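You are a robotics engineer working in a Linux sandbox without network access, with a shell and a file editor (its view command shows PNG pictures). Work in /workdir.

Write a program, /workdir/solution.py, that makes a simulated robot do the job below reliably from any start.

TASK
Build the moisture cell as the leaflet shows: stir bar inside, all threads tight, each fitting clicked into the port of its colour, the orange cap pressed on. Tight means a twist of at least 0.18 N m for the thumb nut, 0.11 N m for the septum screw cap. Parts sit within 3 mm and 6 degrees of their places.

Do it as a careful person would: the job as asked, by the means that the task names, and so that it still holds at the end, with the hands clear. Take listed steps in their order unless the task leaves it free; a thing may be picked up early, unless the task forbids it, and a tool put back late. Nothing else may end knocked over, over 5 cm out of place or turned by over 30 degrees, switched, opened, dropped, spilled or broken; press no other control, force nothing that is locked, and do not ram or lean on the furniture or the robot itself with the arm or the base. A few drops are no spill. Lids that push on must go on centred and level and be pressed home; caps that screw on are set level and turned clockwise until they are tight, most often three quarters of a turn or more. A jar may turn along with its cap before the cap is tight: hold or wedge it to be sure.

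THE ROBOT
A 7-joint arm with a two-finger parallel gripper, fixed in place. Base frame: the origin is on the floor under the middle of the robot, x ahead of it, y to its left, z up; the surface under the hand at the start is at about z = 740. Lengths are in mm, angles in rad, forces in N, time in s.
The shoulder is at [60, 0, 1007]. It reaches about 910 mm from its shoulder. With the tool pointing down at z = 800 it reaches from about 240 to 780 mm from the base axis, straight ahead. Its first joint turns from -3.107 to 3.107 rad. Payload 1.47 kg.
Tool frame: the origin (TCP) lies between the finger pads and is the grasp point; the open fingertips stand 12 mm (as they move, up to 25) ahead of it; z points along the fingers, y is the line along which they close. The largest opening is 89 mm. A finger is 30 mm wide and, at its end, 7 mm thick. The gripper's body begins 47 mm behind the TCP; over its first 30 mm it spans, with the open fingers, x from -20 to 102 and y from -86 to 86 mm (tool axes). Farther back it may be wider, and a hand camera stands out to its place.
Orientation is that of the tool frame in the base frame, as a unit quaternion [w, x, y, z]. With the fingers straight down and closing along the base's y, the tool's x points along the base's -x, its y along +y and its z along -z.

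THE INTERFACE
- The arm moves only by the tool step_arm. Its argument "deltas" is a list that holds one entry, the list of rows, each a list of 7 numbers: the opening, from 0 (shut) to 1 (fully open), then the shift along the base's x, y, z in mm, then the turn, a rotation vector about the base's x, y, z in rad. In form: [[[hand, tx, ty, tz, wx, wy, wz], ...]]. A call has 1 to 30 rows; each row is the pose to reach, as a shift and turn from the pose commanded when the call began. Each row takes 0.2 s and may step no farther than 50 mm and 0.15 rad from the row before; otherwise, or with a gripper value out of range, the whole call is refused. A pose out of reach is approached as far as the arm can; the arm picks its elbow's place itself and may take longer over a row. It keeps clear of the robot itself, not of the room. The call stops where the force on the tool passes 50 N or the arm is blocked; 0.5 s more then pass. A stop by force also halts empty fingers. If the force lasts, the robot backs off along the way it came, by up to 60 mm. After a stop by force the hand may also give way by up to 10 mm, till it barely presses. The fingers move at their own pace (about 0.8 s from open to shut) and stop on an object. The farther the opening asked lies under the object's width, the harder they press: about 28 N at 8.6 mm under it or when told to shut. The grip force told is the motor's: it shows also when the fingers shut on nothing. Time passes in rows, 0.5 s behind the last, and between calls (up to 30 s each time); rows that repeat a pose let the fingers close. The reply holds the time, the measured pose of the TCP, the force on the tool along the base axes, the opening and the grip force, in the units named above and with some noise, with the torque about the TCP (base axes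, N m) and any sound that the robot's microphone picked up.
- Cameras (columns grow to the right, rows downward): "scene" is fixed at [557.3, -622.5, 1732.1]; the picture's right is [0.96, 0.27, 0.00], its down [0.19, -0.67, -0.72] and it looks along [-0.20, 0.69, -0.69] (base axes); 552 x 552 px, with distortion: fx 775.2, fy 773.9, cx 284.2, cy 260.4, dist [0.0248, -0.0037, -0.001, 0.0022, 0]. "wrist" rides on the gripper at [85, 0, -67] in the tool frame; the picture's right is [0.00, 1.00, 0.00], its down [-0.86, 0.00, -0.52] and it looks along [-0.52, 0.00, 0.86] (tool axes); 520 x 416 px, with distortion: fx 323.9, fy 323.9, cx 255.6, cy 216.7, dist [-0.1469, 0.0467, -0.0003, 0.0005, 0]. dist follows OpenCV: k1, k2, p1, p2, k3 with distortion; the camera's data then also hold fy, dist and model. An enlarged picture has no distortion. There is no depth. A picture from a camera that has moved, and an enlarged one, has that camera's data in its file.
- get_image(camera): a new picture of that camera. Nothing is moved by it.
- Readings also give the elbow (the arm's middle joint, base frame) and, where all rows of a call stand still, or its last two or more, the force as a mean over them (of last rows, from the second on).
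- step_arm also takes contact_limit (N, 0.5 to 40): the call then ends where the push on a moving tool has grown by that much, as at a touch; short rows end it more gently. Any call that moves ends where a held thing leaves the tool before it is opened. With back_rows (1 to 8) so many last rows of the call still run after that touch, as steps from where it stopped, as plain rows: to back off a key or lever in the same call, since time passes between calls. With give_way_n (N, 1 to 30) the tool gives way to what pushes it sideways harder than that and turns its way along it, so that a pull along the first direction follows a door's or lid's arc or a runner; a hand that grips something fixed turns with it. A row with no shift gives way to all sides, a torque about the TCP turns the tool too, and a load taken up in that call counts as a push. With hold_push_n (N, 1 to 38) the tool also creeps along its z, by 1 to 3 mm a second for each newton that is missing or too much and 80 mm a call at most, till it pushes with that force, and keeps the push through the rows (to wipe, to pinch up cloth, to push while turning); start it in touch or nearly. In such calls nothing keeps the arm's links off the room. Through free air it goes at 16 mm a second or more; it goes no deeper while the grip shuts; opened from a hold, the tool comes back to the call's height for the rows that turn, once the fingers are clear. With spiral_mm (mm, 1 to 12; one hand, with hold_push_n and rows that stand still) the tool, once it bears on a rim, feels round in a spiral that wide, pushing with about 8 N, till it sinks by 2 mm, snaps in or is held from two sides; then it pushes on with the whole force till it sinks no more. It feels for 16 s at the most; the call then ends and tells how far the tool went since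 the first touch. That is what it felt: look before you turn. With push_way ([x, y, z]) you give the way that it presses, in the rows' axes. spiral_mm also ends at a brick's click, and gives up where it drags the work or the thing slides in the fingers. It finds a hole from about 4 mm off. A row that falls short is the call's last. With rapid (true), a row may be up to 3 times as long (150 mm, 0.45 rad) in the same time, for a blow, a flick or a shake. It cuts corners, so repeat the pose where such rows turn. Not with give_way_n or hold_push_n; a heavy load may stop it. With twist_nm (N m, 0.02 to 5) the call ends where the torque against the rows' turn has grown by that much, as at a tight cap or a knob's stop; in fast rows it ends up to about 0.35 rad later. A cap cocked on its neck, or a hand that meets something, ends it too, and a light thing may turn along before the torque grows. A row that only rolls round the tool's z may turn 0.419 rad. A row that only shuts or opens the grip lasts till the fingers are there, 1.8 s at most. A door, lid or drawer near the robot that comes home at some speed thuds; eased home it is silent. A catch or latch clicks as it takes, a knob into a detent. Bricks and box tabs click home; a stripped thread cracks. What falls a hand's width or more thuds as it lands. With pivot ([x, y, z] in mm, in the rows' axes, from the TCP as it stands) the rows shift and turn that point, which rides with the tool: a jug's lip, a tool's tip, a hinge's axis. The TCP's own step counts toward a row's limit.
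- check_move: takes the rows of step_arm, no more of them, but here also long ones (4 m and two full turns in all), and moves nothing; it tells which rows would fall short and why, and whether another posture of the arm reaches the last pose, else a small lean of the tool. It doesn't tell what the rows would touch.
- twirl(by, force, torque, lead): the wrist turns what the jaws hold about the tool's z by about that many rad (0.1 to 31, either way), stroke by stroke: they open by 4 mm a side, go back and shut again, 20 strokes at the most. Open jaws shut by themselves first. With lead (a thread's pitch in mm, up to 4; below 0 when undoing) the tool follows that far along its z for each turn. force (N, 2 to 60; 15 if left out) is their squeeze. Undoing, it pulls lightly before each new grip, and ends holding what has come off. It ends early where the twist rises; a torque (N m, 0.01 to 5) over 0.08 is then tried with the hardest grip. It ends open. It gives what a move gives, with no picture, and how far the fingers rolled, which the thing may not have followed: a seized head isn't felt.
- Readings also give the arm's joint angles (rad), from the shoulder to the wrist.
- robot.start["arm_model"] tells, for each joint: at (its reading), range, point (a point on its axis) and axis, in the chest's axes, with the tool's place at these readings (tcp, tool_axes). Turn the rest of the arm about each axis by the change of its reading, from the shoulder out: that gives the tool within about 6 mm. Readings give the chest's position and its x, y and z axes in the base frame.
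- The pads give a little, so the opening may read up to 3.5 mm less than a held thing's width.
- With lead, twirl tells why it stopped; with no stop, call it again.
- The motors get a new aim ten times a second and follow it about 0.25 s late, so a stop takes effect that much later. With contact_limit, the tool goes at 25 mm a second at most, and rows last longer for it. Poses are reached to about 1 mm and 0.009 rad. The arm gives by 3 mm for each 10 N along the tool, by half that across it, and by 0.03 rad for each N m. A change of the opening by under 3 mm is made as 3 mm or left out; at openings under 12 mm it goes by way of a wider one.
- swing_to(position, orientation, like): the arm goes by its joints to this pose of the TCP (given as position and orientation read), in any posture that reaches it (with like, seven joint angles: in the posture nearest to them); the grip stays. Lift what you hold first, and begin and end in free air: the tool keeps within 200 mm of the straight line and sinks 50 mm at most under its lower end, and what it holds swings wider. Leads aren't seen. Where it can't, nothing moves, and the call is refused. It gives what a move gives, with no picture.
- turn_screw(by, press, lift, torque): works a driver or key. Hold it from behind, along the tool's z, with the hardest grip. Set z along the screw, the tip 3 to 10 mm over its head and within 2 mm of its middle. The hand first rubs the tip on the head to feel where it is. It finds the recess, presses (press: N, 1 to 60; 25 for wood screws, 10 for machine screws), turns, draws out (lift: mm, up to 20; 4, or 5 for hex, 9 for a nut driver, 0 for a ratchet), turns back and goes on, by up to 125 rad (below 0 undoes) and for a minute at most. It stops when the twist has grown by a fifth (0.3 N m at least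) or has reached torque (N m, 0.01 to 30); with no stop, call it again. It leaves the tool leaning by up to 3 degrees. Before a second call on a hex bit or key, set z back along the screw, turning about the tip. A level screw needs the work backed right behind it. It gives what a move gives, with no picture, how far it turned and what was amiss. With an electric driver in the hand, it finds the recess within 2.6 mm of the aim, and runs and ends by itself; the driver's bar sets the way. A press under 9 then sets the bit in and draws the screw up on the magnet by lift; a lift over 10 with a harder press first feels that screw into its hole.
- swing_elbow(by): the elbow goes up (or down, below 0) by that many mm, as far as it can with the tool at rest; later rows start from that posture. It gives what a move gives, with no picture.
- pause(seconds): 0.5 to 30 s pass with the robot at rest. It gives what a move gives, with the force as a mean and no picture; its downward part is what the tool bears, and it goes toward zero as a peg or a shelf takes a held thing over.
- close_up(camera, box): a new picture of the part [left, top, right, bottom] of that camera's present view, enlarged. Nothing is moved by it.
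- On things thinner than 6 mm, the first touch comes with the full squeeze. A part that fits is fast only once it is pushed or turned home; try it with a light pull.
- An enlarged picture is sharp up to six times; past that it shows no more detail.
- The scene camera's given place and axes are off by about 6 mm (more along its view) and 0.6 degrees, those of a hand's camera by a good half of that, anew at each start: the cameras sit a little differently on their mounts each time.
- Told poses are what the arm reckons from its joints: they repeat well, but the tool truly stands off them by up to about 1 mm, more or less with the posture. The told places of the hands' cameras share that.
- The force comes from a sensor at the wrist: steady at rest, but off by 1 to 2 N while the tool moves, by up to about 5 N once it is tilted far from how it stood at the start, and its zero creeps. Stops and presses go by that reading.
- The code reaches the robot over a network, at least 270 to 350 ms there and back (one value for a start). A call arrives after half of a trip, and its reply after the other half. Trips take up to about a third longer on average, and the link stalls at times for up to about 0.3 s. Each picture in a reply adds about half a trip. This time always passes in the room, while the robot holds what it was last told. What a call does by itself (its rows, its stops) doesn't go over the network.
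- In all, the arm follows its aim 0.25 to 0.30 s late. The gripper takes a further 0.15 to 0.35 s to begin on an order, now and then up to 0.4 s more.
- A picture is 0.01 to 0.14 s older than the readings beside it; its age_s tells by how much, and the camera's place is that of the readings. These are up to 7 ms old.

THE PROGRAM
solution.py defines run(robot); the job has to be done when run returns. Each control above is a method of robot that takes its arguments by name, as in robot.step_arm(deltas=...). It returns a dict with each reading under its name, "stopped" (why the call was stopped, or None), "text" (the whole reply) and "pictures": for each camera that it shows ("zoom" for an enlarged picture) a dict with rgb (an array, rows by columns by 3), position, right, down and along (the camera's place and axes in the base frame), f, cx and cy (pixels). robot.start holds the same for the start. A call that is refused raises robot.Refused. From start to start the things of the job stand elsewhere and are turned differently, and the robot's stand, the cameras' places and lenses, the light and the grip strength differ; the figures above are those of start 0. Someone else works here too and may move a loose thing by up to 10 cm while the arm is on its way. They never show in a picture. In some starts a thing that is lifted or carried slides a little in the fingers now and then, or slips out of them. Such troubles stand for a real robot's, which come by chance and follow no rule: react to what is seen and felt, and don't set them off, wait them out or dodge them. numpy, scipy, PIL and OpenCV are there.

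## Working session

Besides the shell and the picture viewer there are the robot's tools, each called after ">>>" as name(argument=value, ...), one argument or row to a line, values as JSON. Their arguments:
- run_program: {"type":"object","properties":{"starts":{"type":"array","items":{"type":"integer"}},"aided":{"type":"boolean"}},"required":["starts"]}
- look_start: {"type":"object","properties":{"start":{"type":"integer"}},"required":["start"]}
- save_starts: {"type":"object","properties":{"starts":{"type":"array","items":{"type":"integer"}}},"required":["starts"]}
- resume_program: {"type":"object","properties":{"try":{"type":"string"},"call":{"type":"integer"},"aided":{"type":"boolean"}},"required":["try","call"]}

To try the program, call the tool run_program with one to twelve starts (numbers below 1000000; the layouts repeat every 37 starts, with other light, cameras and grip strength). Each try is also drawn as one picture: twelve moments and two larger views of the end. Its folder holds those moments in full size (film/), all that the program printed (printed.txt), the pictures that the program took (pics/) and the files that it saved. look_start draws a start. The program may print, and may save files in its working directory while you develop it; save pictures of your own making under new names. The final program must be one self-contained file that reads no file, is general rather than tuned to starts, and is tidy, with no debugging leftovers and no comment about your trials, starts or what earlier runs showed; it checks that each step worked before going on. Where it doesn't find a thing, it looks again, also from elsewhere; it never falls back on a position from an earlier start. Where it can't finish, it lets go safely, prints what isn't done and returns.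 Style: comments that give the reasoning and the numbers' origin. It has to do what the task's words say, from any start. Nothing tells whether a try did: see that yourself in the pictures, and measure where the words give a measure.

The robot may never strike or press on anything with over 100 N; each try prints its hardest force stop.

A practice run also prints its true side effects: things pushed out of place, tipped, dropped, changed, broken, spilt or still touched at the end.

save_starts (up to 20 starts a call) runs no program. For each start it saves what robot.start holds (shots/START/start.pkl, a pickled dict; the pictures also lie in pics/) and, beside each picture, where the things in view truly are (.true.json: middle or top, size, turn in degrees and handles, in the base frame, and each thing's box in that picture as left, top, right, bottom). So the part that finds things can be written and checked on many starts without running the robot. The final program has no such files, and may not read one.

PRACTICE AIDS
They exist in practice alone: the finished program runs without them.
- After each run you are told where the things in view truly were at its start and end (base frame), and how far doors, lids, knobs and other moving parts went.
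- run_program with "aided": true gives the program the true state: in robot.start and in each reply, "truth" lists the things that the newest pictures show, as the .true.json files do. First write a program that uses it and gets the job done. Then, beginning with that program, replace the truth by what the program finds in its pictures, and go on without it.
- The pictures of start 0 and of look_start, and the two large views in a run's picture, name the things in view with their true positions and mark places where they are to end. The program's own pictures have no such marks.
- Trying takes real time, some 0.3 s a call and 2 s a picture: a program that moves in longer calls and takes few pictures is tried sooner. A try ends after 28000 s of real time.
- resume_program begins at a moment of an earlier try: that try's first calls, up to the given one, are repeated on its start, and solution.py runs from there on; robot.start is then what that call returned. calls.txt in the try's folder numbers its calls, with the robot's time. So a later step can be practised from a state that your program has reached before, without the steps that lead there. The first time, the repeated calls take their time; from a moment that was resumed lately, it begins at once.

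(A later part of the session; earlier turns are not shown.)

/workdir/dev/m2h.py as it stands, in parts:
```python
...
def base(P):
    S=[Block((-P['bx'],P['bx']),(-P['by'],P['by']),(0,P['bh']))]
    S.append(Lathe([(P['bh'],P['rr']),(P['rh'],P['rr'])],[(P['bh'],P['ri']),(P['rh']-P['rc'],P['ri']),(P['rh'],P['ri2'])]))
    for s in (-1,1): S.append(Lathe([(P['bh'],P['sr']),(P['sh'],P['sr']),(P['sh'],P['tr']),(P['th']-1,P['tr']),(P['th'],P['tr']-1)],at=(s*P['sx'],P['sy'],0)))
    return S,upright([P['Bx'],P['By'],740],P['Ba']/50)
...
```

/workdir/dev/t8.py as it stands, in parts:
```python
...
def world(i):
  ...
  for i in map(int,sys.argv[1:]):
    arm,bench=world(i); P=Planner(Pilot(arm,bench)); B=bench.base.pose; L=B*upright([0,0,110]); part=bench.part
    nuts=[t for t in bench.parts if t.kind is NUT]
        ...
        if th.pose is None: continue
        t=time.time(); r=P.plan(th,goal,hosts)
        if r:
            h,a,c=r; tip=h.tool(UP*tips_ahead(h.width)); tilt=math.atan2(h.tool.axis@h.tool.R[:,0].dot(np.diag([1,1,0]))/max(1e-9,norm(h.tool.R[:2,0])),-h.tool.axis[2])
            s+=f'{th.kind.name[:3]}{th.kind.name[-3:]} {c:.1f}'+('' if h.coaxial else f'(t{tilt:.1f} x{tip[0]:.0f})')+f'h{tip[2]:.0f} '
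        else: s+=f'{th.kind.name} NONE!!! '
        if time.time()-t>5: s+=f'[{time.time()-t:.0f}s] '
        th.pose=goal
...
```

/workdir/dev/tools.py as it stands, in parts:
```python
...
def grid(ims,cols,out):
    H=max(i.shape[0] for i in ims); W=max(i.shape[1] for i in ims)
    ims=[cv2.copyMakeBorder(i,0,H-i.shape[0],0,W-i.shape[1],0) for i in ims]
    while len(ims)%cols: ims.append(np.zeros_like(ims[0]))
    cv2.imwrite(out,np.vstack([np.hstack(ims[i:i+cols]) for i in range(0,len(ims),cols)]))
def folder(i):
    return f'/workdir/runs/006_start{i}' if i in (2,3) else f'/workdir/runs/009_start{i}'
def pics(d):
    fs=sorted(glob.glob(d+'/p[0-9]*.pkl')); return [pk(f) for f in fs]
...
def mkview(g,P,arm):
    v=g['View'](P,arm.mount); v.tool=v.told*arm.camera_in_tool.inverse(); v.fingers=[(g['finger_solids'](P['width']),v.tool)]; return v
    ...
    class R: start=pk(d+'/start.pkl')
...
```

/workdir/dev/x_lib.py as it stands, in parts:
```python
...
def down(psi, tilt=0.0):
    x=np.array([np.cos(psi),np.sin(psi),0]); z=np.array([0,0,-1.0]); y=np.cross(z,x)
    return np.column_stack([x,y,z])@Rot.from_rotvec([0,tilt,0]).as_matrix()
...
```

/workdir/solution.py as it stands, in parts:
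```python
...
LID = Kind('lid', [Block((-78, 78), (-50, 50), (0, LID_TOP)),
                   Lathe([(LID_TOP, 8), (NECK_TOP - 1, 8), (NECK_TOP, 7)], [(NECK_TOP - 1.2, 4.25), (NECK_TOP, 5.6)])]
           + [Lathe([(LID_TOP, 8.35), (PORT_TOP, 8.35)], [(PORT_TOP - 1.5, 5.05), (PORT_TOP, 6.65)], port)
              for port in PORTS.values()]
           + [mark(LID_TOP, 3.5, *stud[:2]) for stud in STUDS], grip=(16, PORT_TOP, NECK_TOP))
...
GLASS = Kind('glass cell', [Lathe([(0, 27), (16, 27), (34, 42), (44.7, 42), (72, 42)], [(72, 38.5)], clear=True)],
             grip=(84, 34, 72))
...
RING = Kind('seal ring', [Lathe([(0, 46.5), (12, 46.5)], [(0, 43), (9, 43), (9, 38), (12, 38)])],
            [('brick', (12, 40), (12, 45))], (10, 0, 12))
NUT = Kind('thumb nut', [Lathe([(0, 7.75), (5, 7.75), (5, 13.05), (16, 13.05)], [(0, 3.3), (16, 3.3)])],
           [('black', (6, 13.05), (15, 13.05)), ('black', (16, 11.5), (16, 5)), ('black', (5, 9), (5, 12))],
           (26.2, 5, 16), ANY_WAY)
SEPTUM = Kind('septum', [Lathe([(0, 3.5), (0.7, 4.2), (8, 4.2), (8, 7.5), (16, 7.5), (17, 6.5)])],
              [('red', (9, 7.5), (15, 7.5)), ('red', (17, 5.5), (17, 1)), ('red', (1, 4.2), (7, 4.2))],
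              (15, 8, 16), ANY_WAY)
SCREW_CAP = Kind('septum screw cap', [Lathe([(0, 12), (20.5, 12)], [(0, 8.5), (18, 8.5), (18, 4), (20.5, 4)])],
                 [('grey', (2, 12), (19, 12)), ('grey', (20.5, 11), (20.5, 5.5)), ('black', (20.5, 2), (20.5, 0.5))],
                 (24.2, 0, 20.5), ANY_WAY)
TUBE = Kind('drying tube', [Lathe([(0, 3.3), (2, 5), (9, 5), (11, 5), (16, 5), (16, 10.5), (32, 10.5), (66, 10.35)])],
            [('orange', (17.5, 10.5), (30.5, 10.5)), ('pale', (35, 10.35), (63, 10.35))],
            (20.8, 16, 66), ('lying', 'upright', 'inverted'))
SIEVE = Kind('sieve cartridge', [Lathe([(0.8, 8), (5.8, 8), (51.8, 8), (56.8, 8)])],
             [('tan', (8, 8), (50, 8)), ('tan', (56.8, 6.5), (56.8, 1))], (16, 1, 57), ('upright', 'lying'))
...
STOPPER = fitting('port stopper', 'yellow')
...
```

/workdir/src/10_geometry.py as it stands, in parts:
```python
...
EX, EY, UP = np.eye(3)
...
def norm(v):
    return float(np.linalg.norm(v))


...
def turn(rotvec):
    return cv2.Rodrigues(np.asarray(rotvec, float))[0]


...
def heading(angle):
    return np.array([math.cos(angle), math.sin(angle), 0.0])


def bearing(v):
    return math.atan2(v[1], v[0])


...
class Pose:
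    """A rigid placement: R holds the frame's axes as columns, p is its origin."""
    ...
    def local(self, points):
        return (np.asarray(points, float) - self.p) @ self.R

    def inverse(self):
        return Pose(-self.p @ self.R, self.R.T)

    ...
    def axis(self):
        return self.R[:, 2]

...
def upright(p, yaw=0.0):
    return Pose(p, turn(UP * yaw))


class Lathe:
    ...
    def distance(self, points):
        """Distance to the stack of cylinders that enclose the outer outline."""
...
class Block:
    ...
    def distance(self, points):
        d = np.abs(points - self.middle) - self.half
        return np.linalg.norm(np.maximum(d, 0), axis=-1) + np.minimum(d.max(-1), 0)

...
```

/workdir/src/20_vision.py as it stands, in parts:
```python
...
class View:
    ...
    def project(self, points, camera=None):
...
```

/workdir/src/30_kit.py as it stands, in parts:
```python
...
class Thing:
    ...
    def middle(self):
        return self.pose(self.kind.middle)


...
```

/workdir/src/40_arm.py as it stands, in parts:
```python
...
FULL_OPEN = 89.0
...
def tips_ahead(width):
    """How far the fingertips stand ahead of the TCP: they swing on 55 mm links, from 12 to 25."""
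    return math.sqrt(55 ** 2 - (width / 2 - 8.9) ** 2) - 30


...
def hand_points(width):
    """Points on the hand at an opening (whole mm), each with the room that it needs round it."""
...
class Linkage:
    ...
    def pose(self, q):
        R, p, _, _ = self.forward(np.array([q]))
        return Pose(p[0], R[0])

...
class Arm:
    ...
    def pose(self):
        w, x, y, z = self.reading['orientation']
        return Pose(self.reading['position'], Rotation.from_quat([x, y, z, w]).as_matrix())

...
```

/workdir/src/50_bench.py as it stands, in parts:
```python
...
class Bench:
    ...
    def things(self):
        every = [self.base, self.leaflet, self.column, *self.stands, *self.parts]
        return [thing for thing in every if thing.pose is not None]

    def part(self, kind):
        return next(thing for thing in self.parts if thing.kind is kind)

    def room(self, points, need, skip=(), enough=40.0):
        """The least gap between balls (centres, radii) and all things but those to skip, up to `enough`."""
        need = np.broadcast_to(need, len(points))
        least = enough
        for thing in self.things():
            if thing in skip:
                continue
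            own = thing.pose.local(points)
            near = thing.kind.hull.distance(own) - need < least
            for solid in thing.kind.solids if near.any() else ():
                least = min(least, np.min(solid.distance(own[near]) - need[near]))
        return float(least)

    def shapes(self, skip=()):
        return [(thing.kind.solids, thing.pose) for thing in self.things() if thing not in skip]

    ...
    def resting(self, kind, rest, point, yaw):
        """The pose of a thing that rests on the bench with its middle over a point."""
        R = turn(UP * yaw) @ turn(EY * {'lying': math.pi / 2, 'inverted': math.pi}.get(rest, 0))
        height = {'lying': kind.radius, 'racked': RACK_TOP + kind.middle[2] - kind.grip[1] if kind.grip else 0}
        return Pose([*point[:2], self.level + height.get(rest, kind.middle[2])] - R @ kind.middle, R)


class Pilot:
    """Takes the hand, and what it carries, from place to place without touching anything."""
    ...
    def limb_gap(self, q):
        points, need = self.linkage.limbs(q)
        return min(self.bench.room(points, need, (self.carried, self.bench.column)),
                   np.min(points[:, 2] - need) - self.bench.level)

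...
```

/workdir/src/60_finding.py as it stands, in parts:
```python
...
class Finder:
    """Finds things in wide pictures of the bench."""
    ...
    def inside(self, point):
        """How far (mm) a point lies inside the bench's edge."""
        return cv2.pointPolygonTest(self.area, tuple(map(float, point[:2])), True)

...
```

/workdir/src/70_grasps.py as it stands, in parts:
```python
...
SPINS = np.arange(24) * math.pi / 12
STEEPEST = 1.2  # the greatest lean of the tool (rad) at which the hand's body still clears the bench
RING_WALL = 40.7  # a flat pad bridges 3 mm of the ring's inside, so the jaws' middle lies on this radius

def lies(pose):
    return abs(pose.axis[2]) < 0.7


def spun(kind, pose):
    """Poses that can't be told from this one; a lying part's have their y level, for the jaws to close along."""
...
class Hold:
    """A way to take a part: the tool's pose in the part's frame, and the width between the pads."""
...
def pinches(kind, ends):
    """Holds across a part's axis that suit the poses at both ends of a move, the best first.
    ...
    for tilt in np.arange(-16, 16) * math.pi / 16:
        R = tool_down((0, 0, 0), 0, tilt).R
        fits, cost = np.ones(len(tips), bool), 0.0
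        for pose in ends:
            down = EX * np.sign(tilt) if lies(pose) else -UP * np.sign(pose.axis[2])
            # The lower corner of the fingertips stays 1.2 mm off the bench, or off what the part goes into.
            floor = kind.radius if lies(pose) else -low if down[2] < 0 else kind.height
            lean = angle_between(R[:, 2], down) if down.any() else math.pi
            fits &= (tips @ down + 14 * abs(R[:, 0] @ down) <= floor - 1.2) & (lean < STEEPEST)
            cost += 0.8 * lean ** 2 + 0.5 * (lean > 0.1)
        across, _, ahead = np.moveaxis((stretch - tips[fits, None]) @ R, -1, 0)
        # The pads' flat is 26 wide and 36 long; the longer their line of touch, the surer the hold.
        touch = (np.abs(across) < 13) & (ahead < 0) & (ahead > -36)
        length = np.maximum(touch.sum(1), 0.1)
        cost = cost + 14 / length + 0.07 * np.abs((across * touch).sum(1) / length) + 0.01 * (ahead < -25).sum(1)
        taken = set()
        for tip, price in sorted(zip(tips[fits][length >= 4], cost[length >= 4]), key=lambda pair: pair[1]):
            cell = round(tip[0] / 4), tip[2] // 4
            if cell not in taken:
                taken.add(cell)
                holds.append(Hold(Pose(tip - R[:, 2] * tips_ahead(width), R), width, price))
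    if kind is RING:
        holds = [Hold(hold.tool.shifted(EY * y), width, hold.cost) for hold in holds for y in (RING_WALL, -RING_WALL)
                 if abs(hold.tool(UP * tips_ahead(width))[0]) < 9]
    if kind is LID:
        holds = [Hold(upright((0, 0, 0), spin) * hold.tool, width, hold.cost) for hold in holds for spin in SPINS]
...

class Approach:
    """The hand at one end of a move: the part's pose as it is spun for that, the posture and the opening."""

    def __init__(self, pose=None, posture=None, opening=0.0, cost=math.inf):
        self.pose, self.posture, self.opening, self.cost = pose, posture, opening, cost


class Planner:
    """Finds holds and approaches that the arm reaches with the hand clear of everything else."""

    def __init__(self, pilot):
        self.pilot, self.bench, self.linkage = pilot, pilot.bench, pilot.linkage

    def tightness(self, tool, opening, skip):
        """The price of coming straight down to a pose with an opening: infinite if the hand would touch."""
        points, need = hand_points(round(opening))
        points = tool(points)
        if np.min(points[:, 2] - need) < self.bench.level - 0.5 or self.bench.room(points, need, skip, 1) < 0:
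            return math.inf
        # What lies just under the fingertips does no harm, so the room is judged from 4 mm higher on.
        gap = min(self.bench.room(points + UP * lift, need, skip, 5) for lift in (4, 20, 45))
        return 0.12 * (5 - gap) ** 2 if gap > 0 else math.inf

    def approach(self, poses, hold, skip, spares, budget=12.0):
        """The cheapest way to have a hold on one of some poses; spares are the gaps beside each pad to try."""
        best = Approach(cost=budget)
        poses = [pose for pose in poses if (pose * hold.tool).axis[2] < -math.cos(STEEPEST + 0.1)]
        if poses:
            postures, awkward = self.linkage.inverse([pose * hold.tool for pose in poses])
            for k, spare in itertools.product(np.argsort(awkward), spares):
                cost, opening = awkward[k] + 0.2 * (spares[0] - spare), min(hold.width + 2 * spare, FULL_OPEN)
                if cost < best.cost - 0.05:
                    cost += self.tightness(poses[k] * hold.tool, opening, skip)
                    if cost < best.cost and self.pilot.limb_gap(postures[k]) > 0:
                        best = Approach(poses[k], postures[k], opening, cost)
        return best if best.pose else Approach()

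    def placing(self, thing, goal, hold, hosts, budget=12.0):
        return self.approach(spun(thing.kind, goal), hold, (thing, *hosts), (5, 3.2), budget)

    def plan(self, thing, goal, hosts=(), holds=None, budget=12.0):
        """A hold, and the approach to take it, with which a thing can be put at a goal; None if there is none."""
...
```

```bash
cd /workdir && python - <<'E'
s=open('src/50_bench.py').read()
a=s.index('    def room(self'); b=s.index('    def shapes(')
s=s[:a]+'''    def gaps(self, points, need, skip=(), enough=40.0):
        """The gaps between balls (centres, radii) and all things but those to skip, up to `enough`."""
        need = np.broadcast_to(need, points.shape[:-1]).ravel()
        cloud = points.reshape(-1, 3)
        gaps = np.full(len(cloud), float(enough))
        for thing in self.things():
            if thing in skip:
                continue
            reach = norm(thing.kind.hull.half) + need.max() + enough
            k = np.flatnonzero(np.abs(cloud[:, 0] - thing.middle[0]) < reach)
            k = k[np.abs(cloud[k, 1] - thing.middle[1]) < reach]
            if len(k):
                own = thing.pose.local(cloud[k])
                near = thing.kind.hull.distance(own) - need[k] < gaps[k]
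                k, own = k[near], own[near]
            for solid in thing.kind.solids if len(k) else ():
                gaps[k] = np.minimum(gaps[k], solid.distance(own) - need[k])
        return gaps.reshape(points.shape[:-1])

    def room(self, points, need, skip=()):
        return float(self.gaps(points, need, skip).min())

'''+s[b:]
open('src/50_bench.py','w').write(s)
s=open('src/70_grasps.py').read()
a=s.index('class Approach:')
s=s[:a]+'''class Approach:
    """The hand at one end of a move: the part's pose as it is spun for that, the posture and the opening."""

    def __init__(self, pose=None, posture=None, opening=0.0, cost=math.inf):
        self.pose, self.posture, self.opening, self.cost = pose, posture, opening, cost


class Site:
    """One end of a move: a part's pose, the things that the hand may come near there, and the gaps
    beside each pad that are tried, the widest first."""

    def __init__(self, pilot, kind, pose, skip, spares):
        self.pilot, self.poses, self.skip, self.spares = pilot, spun(kind, pose), skip, spares
        self.reached = {}

    def postures(self, hold):
        """Postures and their awkwardness for each spin; holds with one tilt differ too little to matter."""
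        key = hold.tool.R.round(2).tobytes(), round(hold.tool.p[1] / 30)
        if key not in self.reached:
            self.reached[key] = self.pilot.linkage.inverse([pose * hold.tool for pose in self.poses])
        return self.reached[key]

    def tightness(self, tools, opening):
        """The price of coming straight down to each tool pose: infinite where the hand would touch."""
        bench, (points, need) = self.pilot.bench, hand_points(round(opening))
        points = np.array([tool(points) for tool in tools])
        gap = np.where((points[..., 2] - need).min(1) > bench.level - 0.5, 5.0, -1.0)
        for lift in (0, 4, 20, 45):
            free = gap > 0
            if free.any():
                found = bench.gaps(points[free] + UP * lift, need, self.skip, 5).min(1)
                # What lies just under the fingertips does no harm, so only a touch counts at the very end.
                gap[free] = np.minimum(gap[free], found if lift else np.where(found > 0, 5, -1))
        return np.where(gap > 0, 0.12 * (5 - gap) ** 2, np.inf)

    def approach(self, hold, budget=12.0):
        """The cheapest approach with a hold; its cost is infinite if none is within the budget."""
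        tools, (postures, awkward) = [pose * hold.tool for pose in self.poses], self.postures(hold)
        best = Approach()
        for spare in self.spares:
            opening, costs = min(hold.width + 2 * spare, FULL_OPEN), awkward + 0.2 * (self.spares[0] - spare)
            worth = np.flatnonzero(costs < min(budget, best.cost - 0.1))
            if len(worth):
                costs[worth] += self.tightness([tools[k] for k in worth], opening)
            for k in sorted(worth[costs[worth] < min(budget, best.cost)], key=costs.__getitem__):
                (posture,), (exact,) = self.pilot.linkage.inverse([tools[k]], postures[k])
                if exact < awkward[k] + 1.5 and self.pilot.limb_gap(posture) > 0:
                    best = Approach(self.poses[k], posture, opening, costs[k])
                    break
        return best


def source(pilot, thing):
    return Site(pilot, thing.kind, thing.pose, (thing,), (7, 5, 3.5))


def destination(pilot, thing, goal, hosts=()):
    return Site(pilot, thing.kind, goal, (thing, *hosts), (5, 3.2))


def best_hold(holds, start, end, budget=12.0):
    """The cheapest of some holds that works at both sites, with the approach at the first; or None."""
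    best = None
    for hold in holds:
        if hold.cost > budget:
            break
        if hold.cost + start.postures(hold)[1].min() + end.postures(hold)[1].min() < budget:
            cost = hold.cost + end.approach(hold, budget - hold.cost).cost
            taking = start.approach(hold, budget - cost) if cost < budget else Approach()
            if taking.pose:
                best, budget = (hold, taking), cost + taking.cost - 0.25  # only a clear gain is worth more search
    return best
'''
s=s.replace("cell = round(tip[0] / 4), tip[2] // 4","cell = round(tip[0] / 5), (tip[2] - low) // 5")
open('src/70_grasps.py','w').write(s)
s=open('dev/t8.py').read()
s=s.replace("P=Planner(Pilot(arm,bench))","P=Pilot(arm,bench)").replace("r=P.plan(th,goal,hosts)","H=pinches(th.kind,(th.pose,goal)); S=source(P,th); D=destination(P,th,goal,hosts); r=best_hold(H,S,D)").replace("h,a,c=r;","h,a=r; c=h.cost+a.cost+D.approach(h).cost;")
s=s.replace("else: s+=f'{th.kind.name} NONE!!! '","else: s+=f'{th.kind.name} NONE!!! '+'(%d/%d/%d) '%(len(H),sum(S.approach(h).cost<9 for h in H[::3]),sum(D.approach(h).cost<9 for h in H[::3]))")
s=s.replace("if time.time()-t>5","if r and time.time()-t>3")
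open('dev/t8.py','w').write(s)
E
pkill -f t8.py; cd dev; time (python t8.py 0 1 2 3 4 5 6 > /tmp/a.txt 2>&1 &  python t8.py 7 8 9 10 11 12 13 > /tmp/b.txt 2>&1; wait); cat /tmp/a.txt /tmp/b.txt | sed 's/glaell 0.5h45//;s/stibar 0.8(t-1.6 x-2)h12//;s/seaing 2.8(t0.0 x0)h7//;s/lidlid 2..h20//;s/thunut 2.0h9//g;s/septum 2.3h10//;s/sepcap 0.9h6//;s/oracap 0.7h6//'
```

```text
0:     thunut 2.2h9    dryube 4.2(t-1.0 x-1)h41 siedge 1.9h36 [4s]  port stopper NONE!!! (74/0/25) dostip 2.6h77 [3s] eleode 1.8(t0.0 x-8)h57 draube 2.3h77 
1: glaell 1.9(t0.2 x3)h47     thunut 3.6(t-0.2 x-3)h11 septum 4.0(t-0.2 x-8)h12  dryube 4.2(t-1.0 x-1)h29 siedge 1.9h36  port stopper NONE!!! (74/0/25) dostip 2.6h77 eleode 1.8(t0.0 x-8)h57 draube 2.3h77 
2:  stibar 1.3(t-1.6 x-2)h7 seaing 5.0(t-0.2 x-8)h9      drying tube NONE!!! (166/0/54) siedge 3.2(t-0.4 x-4)h36 [20s]  port stopper NONE!!! (74/0/25) dostip 2.6h77 eleode 1.8(t0.0 x-8)h57 draube 2.3h77 
3:   seaing 3.3(t0.0 x0)h7  thunut 4.3(t-0.6 x-10)h16    dryube 3.6(t-0.8 x1)h51 siedge 1.9h36 oracap 1.4h6 porper 6.3(t-1.2 x3)h31 dostip 3.1h77 [5s] eleode 1.8(t0.0 x-8)h57 draube 2.3h77 
4:         drying tube NONE!!! (166/0/56) siedge 1.9h36  port stopper NONE!!! (74/0/25) dostip 3.7(t-0.2 x3)h72 [6s] eleode 1.8(t0.0 x-8)h57 draube 2.5h77 
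5:      thunut 3.6(t-0.2 x-3)h11   dryube 3.4(t-1.2 x-3)h52 sieve cartridge NONE!!! (152/0/47)  port stopper NONE!!! (74/0/25) dostip 2.6h77 [3s] eleode 1.8(t0.0 x-8)h57 draube 2.3h77 
6: glaell 0.8h45 stibar 1.5(t-1.6 x-2)h12   thunut 4.0(t-0.4 x-11)h14 thunut 4.0(t0.2 x3)h11 septum 4.7(t-0.6 x-10)h17  dryube 4.3(t-1.0 x-1)h51 siedge 1.9h36  port stopper NONE!!! (74/0/25) dostip 2.6h77 eleode 1.8(t0.0 x-8)h57 draube 2.3h77 
7:       septum 4.0(t-0.2 x-8)h12 sepcap 3.0(t-0.2 x-3)h14 [4s] drying tube NONE!!! (166/0/56) siedge 2.9h36 [13s]  porper 4.0(t-0.6 x5)h25 dostip 3.7(t-0.2 x3)h72 [7s] eleode 1.8(t0.0 x-8)h57 draube 2.5h77 
8:   seaing 4.8(t0.0 x0)h7      dryube 3.3(t-1.2 x-3)h52 siedge 1.9h36  porper 3.8(t-1.2 x-1)h31 dostip 2.6h77 [3s] eleode 1.8(t0.0 x-8)h57 draube 2.3h77 
9:         drying tube NONE!!! (166/0/56) siedge 1.9h36  porper 3.5(t1.2 x1)h31 dostip 3.7(t-0.2 x3)h72 [7s] eleode 2.5(t-0.4 x-2)h72 [3s] draube 2.9(t-0.2 x8)h58 [5s] 
10:        dryube 3.3(t-1.2 x-3)h52 siedge 1.9h36 oracap 2.1(t-0.2 x-2)h8 porper 3.9(t-1.2 x-1)h31 dostip 3.0h77 [5s] eleode 1.8(t0.0 x-8)h57 draube 2.3h77 
11:         drying tube NONE!!! (166/0/56) siedge 1.9h36  porper 3.7(t1.2 x1)h31 dostip 2.6h77 eleode 1.8(t0.0 x-8)h57 draube 2.3h77 
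12:   seaing 6.8(t1.0 x7)h18    septum NONE!!! (41/0/14)  dryube 6.8(t-1.2 x-3)h52 siedge 1.9h36  porper 3.7(t-1.2 x-1)h31 dostip 3.6(t0.4 x-3)h72 [3s] eleode 2.5(t-0.4 x-2)h72 draube 3.2(t-0.4 x8)h59 [5s] 
13:       septum 5.2(t0.6 x10)h17  dryube 3.5(t-1.0 x-1)h41 siedge 1.9h36 oracap 2.7(t-0.4 x-3)h11 [4s] port stopper NONE!!! (74/0/25) dostip 2.6h77 [3s] eleode 1.8(t0.0 x-8)h57 draube 2.3h77 
real	2m33.167s
user	5m1.254s
sys	0m0.128s
```

```bash
cd /workdir && python - <<'E'
s=open('src/70_grasps.py').read()
s=s.replace("STEEPEST = 1.2  # the greatest lean of the tool (rad) at which the hand's body still clears the bench\n","")
s=s.replace("(lean < STEEPEST)","(lean < (1.2 if pose is ends[0] else 1.6))")
s=s.replace('''    def __init__(self, pilot, kind, pose, skip, spares):
        self.pilot, self.poses, self.skip, self.spares = pilot, spun(kind, pose), skip, spares
''','''    def __init__(self, pilot, kind, pose, skip, spares):
        self.pilot, self.pose, self.poses, self.skip, self.spares = pilot, pose, spun(kind, pose), skip, spares
''')
s=s.replace('''class Approach:''','''def end_holds(kind):
    """Holds on the two ends of a part that lies where the fingers don't fit beside it."""
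    width = 2 * kind.hull.half[2]
    tools = [Pose((kind.radius - 1.2 - tips_ahead(width), side, kind.middle[2]), np.column_stack([way * EY, way * UP, EX]))
             for side in (0, 5, -5, 9, -9) for way in (1, -1)]
    return [Hold(tool, width, 3 + 0.1 * abs(tool.p[1])) for tool in tools if width < FULL_OPEN - 10]


class Approach:''')
s+='''

def holds_for(kind, pose, goal):
    """The holds with which a part may be built in: threads are turned about the tool's axis, and the soft ring
    keeps its shape only between upright pads."""
    holds = pinches(kind, (pose, goal))
    if kind in (NUT, SCREW_CAP):
        return [hold for hold in holds if hold.coaxial]
    return [hold for hold in holds if kind is not RING or hold.tool.axis[2] < -0.999]


def free_spots(pilot, finder, thing):
    """Points on the bench in easy reach that have much room round them, the best first."""
    bench, shoulder = pilot.bench, pilot.linkage.shoulder * [1, 1, 0]
    points = np.array([shoulder + heading(a) * r + UP * (bench.level + 10)
                       for r in range(380, 661, 20) for a in np.arange(0, 2 * math.pi, 20 / r)])
    points = points[[finder.inside(point) > thing.kind.radius + 50 for point in points]]
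    room = bench.gaps(points, 0, (thing,), 130)
    merit = room - 0.05 * np.linalg.norm(points - thing.middle, axis=1) - 0.1 * np.abs(
        np.linalg.norm((points - shoulder)[:, :2], axis=1) - 500)
    spots = []
    for k in np.argsort(-merit):
        if room[k] > norm(thing.kind.hull.half[:2]) + 25 and all(norm(points[k] - spot) > 110 for spot in spots):
            spots.append(points[k])
    return spots[:4]


def parking(pilot, finder, thing, end):
    """A pose on the open bench from which a part can go on to the site `end`, with the hold and the approach
    that take it there; or None. A part that is upside down is laid on its side first."""
    kind, start = thing.kind, source(pilot, thing)
    stands = thing.pose.axis[2] > 0.7 or (lies(thing.pose) and kind in (NUT, SCREW_CAP))
    for spot, stand_it in itertools.product(free_spots(pilot, finder, thing), (True, False) if stands else (False,)):
        if stand_it:
            poses = [pilot.bench.resting(kind, 'upright', spot, thing.pose.yaw)]
        elif thing.pose.axis[2] < 0.7:
            # A lying part is easiest to stand up when its lower end points away from the robot, or across.
            outward = bearing(spot - pilot.linkage.shoulder)
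            poses = [pilot.bench.resting(kind, 'lying', spot, outward + math.pi + aside)
                     for aside in (0, 0.8, -0.8, 1.6, -1.6)]
        else:
            continue
        for pose in poses:
            holds = pinches(kind, (thing.pose, pose)) + (end_holds(kind) if lies(thing.pose) and lies(pose) else [])
            move = best_hold(sorted(holds, key=lambda hold: hold.cost), start, destination(pilot, thing, pose))
            onward = Site(pilot, kind, pose, (thing,), start.spares)
            if move and (stand_it or best_hold(pinches(kind, (pose, end.pose)), onward, end, 7.0)):
                return pose, *move
    return None
'''
open('src/70_grasps.py','w').write(s)
s=open('dev/t8.py').read()
s=s.replace("H=pinches(th.kind,(th.pose,goal))","H=holds_for(th.kind,th.pose,goal)")
a=s.index("        else: s+=f'{th.kind.name} NONE"); b=s.index("        if r and time")
s=s[:a]+'''        else:
            p=parking(P,F,th,D); s+=f'{th.kind.name} PARK '+('NONE!!! ' if p is None else f'w{p[1].width:.0f} c{p[1].cost+p[2].cost:.1f} ')
'''+s[b:]
s=s.replace("if r and time.time()-t>3","if time.time()-t>6")
s=s.replace("P=Pilot(arm,bench);","P=Pilot(arm,bench); F=Finder(bench); F.area=bench.base.pose([[-580,-260,0],[580,-260,0],[580,400,0],[-580,400,0]])[:,:2].astype(np.float32);")
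open('dev/t8.py','w').write(s)
E
cd dev; time (python t8.py 0 1 2 3 4 5 6 > /tmp/a.txt 2>&1 &  python t8.py 7 8 9 10 11 12 13 > /tmp/b.txt 2>&1; wait); cat /tmp/a.txt /tmp/b.txt | sed 's/glaell 0.5h45//;s/stibar 0.8(t-1.6 x-2)h12//;s/seaing 2.8(t0.0 x0)h7//;s/lidlid 2..h20//;s/thunut 2.0h9//g;s/septum 2.3h10//;s/sepcap 0.9h6//;s/oracap 0.7h6//;s/dostip.*//;s/siedge 1.9h36//'
```

```text
0:     thunut 2.2h9    dryube 3.5(t1.6 x1)h56   port stopper PARK w16 c2.5 [7s] 
1: glaell 1.9(t0.2 x3)h47     thumb nut PARK w26 c3.6 septum 4.0(t-0.2 x-8)h12  dryube 4.2(t-1.0 x-1)h29   port stopper PARK NONE!!! [149s] 
2:  stibar 1.3(t-1.6 x-2)h7 seaing 5.3(t0.0 x0)h7      drying tube PARK w21 c0.5 [13s] siedge 3.2(t-0.4 x-4)h36 [22s]  porper 6.8(t-1.6 x-6)h32 
3:   seaing 3.3(t0.0 x0)h7  thumb nut PARK w26 c4.3    dryube 3.7(t-1.4 x-2)h55  oracap 1.4h6 porper 3.5(t-1.4 x-3)h31 
4:         dryube 3.5(t1.6 x1)h56   porper 3.8(t-1.6 x-6)h32 
5:      thunut 4.3h9   dryube 3.4(t-1.2 x-3)h52 sieve cartridge PARK NONE!!! [248s]  porper 6.0(t1.6 x1)h36 
6: glaell 0.8h45 stibar 1.5(t-1.6 x-2)h12   thumb nut PARK w26 c4.0 thumb nut PARK w26 c4.0 septum 4.7(t-0.6 x-10)h17  dryube 4.3(t-1.0 x-1)h51   porper 4.2(t-1.4 x-3)h31 
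7:       septum 4.0(t-0.2 x-8)h12 septum screw cap PARK w24 c3.0 drying tube PARK w21 c3.5 [10s] siedge 2.9h36 [14s]  porper 3.4(t-1.4 x-3)h31 
8:   seaing 4.8(t0.0 x0)h7      dryube 3.3(t-1.2 x-3)h52   porper 3.5(t-1.4 x-3)h31 
9:         drying tube PARK NONE!!! [189s]   porper 3.5(t1.6 x1)h36 
10:        dryube 3.3(t-1.2 x-3)h52  oracap 2.1(t-0.2 x-2)h8 porper 3.4(t-1.4 x-3)h31 
11:         drying tube PARK w21 c1.7 [12s]   porper 3.5(t-1.4 x-3)h31 
12:   seal ring PARK w12 c6.8    septum PARK NONE!!! [13s]  dryube 6.2(t1.6 x1)h56   porper 3.5(t-1.4 x-3)h31 
13:       septum 5.2(t0.6 x10)h17  dryube 3.6(t-1.4 x-2)h55  oracap 2.7(t-0.4 x-3)h11 porper 4.1(t1.6 x1)h41 
real	8m58.244s
user	14m43.118s
sys	0m0.249s
```

```bash
cd /workdir/dev && cat > t9.py <<'E'
from t8 import *
ims=[]
for i,K in ((1,STOPPER),(5,SIEVE),(9,TUBE),(12,SEPTUM)):
    arm,bench=world(i); th=bench.part(K); B=bench.base.pose
    views=[mkview(globals(),p,arm) for p in pics(folder(i))[:3]]
    v=min(views,key=lambda v:norm(v.project(th.middle)-v.centre)); u=v.project(th.middle).astype(int)
    im=cv2.getRectSubPix(v.rgb[...,::-1].astype(np.uint8),(160,160),tuple(map(float,u))); ims.append(cv2.resize(im,None,fx=3,fy=3,interpolation=cv2.INTER_CUBIC))
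    P=Pilot(arm,bench); S=source(P,th); pose=bench.resting(K,'upright' if K is SEPTUM else 'lying',[500,0],0)
    H=pinches(K,(th.pose,pose))+(end_holds(K) if K is not SEPTUM else []); t=time.time()
    ok=[(round(h.cost+a.cost,1),h.width) for h in H for a in [S.approach(h)] if a.pose]
    print(i,B.local(th.middle),B.R.T@th.pose.axis,len(H),sorted(ok)[:5],time.time()-t, norm((th.middle-arm.linkage.shoulder)[:2]))
grid(ims,4,'../v/a.png')
E
python t9.py
```

```text
1 [97.47 35.78  7.21] [-0.21 -0.98  0.  ] 434 [] 1.302077054977417 417.33965135117967
5 [ 94.42 -41.85   7.61] [ 0.04 -1.    0.  ] 660 [(np.float64(5.4), 16), (np.float64(5.7), 16), (np.float64(5.7), 16), (np.float64(5.7), 16), (np.float64(5.8), 16)] 2.1690561771392822 517.6094133780061
9 [144.98  31.98  10.02] [-0.74 -0.67  0.  ] 746 [(np.float64(0.5), 20.8), (np.float64(0.7), 20.8), (np.float64(0.9), 20.8), (np.float64(1.0), 20.8), (np.float64(1.1), 20.8)] 1.798579454421997 636.5589949107426
12 [-67.    69.84   8.04] [0. 0. 1.] 41 [] 0.981041669845581 655.6375900709637
```

View /workdir/v/a.png

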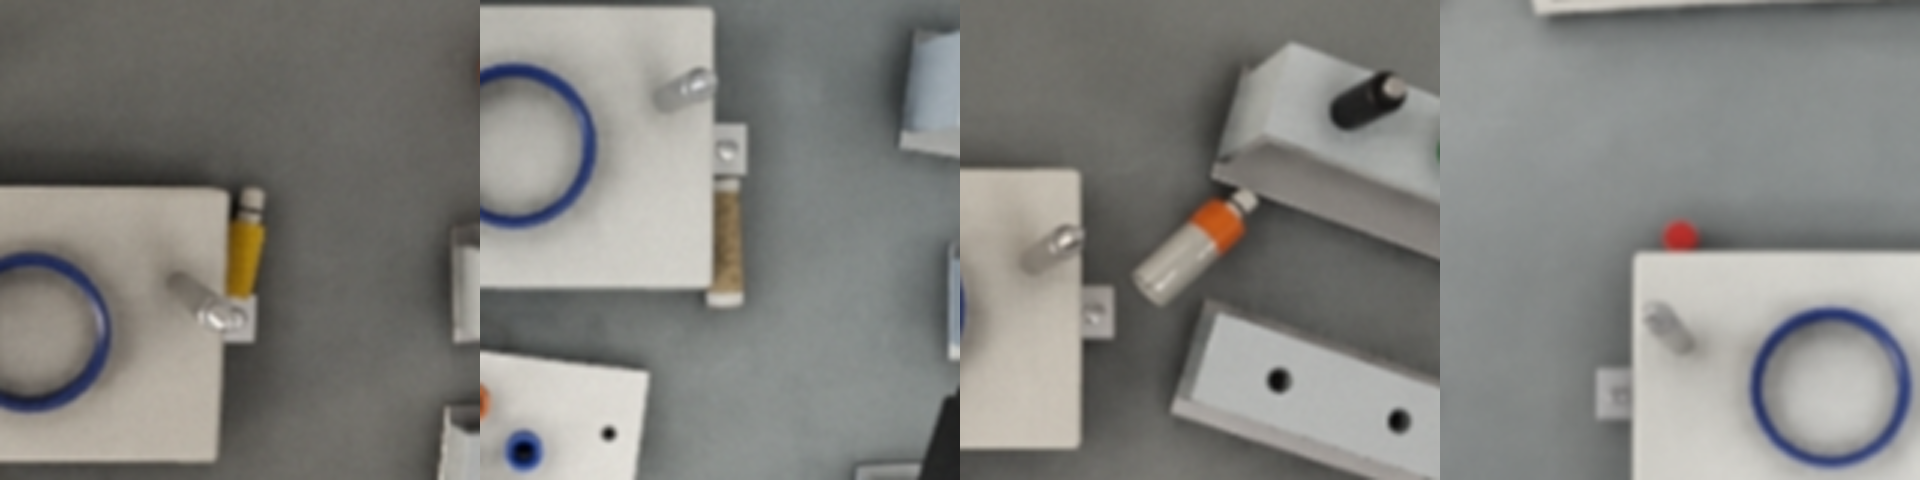

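```bash
cd /workdir && python - <<'E'
s=open('src/70_grasps.py').read()
a=s.index('def end_holds('); b=s.index('class Approach:')
s=s[:a]+'''def end_holds(kind):
    """Holds on the two ends of a part that lies where the fingers don't fit beside it."""
    width, holds = 2 * kind.hull.half[2], []
    for way, lean, side, rise in itertools.product((1, -1), (0, 0.25, -0.25), (0, 5, -5, 10, -10), (1.2, 4.2)):
        R = np.column_stack([way * EY, way * UP, EX]) @ turn(EY * lean)
        tip = np.array([kind.radius - rise - 14 * abs(math.sin(lean)), side, kind.middle[2]])
        depth = (tip - kind.middle) @ R[:, 2]
        if width < FULL_OPEN - 10 and depth > 2.5:
            holds.append(Hold(Pose(tip - R[:, 2] * tips_ahead(width), R), width, 2 + 0.08 * abs(side) + 8 / depth))
    return holds


'''+s[b:]
s=s.replace('''        self.reached = {}
''','''        self.reached = {}
        self.caution = 1.0  # the share of its usual margins that the hand keeps
''')
s=s.replace('''        points = np.array([tool(points) for tool in tools])
''','''        points, need = np.array([tool(points) for tool in tools]), need * self.caution
''')
a=s.index('def parking(')
s=s[:a]+'''def ways_out(pilot, thing, rest, caution):
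    """Holds, each with its approach, by which a part can be lifted and put down to rest so; the best first."""
    kind, start = thing.kind, source(pilot, thing)
    start.caution = caution
    holds = pinches(kind, (thing.pose, pilot.bench.resting(kind, rest, (0, 0), 0)))
    if rest == 'lying' and lies(thing.pose):
        holds += end_holds(kind)
    ways, budget = [], 14.0
    for hold in sorted(holds, key=lambda hold: hold.cost):
        taking = start.approach(hold, budget - hold.cost) if hold.cost < budget else Approach()
        if taking.pose:
            ways.append((hold, taking))
            budget = min(budget, hold.cost + taking.cost + 1.5)
    return sorted(ways, key=lambda way: way[0].cost + way[1].cost)


def parking_rests(thing):
    """How a part may be put down. One that is upside down has to be laid on its side first."""
    if not lies(thing.pose):
        return ('upright',) if thing.pose.axis[2] > 0 else ('lying',)
    return ('upright', 'lying') if thing.kind in (NUT, SCREW_CAP) else ('lying',)


def parking(pilot, finder, thing):
    """A pose on the open bench from which a part is easy to take, with the hold and the approach that bring
    it there; or None."""
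    for caution, rest in itertools.product((1.0, 0.4), parking_rests(thing)):
        ways = ways_out(pilot, thing, rest, caution)[:8]
        for spot in free_spots(pilot, finder, thing) if ways else ():
            # A lying part is easiest to stand up when its lower end points away from the robot.
            inward = bearing(pilot.linkage.shoulder - spot)
            for yaw in inward + np.array([0, 0.7, -0.7, 1.4, -1.4]) if rest == 'lying' else [thing.pose.yaw]:
                pose = pilot.bench.resting(thing.kind, rest, spot, yaw)
                end = destination(pilot, thing, pose)
                for hold, taking in ways:
                    if end.approach(hold, 2.5).pose:
                        return pose, hold, taking
    return None
'''
open('src/70_grasps.py','w').write(s)
E
cd dev && cat > t9.py <<'E'
from t8 import *
for i,K in ((1,STOPPER),(5,SIEVE),(9,TUBE),(12,SEPTUM),(12,RING),(0,STOPPER)):
  for built in (0,1):
    arm,bench=world(i); th=bench.part(K); B=bench.base.pose
    P=Pilot(arm,bench); F=Finder(bench); F.area=bench.base.pose([[-580,-260,0],[580,-260,0],[580,400,0],[-580,400,0]])[:,:2].astype(np.float32)
    if built: bench.part(LID).pose=B*upright([0,0,110]); bench.part(GLASS).pose=B*upright([0,0,35])
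    t=time.time(); r=parking(P,F,th)
    print(i,K.name,built,r and (B.local(r[0].p),r[1].width,round(r[1].cost,1),round(r[2].cost,1),r[2].opening),round(time.time()-t,1))
E
python t9.py
```

```text
1 port stopper 0 None 3.0
1 port stopper 1 None 3.5
5 sieve cartridge 0 (array([ 524.86, -169.74,    7.61]), 16, np.float64(5.4), np.float64(0.0), 30) 2.5
5 sieve cartridge 1 None 5.4
9 drying tube 0 (array([ 474.97, -177.48,   10.02]), 20.8, np.float64(0.5), np.float64(0.0), 34.8) 0.6
9 drying tube 1 (array([ 474.97, -177.48,   10.02]), 20.8, np.float64(1.6), np.float64(1.0), 30.8) 3.8
12 septum 0 (array([-507.8 , -188.72,   -0.46]), 15, np.float64(4.7), np.float64(3.2), 29) 2.1
12 septum 1 None 2.5
12 seal ring 0 (array([-480.35, -159.64,   -0.46]), 11.6, np.float64(6.8), np.float64(0.0), 25.6) 0.5
12 seal ring 1 (array([-445.42, -154.17,   -0.46]), 11.6, np.float64(6.8), np.float64(0.0), 25.6) 0.5
0 port stopper 0 (array([ 516.79, -177.07,    7.4 ]), 16.1, np.float64(1.7), np.float64(0.0), 30.1) 1.8
0 port stopper 1 (array([ 516.79, -177.07,    7.4 ]), 16.1, np.float64(2.2), np.float64(0.1), 30.1) 1.3
```

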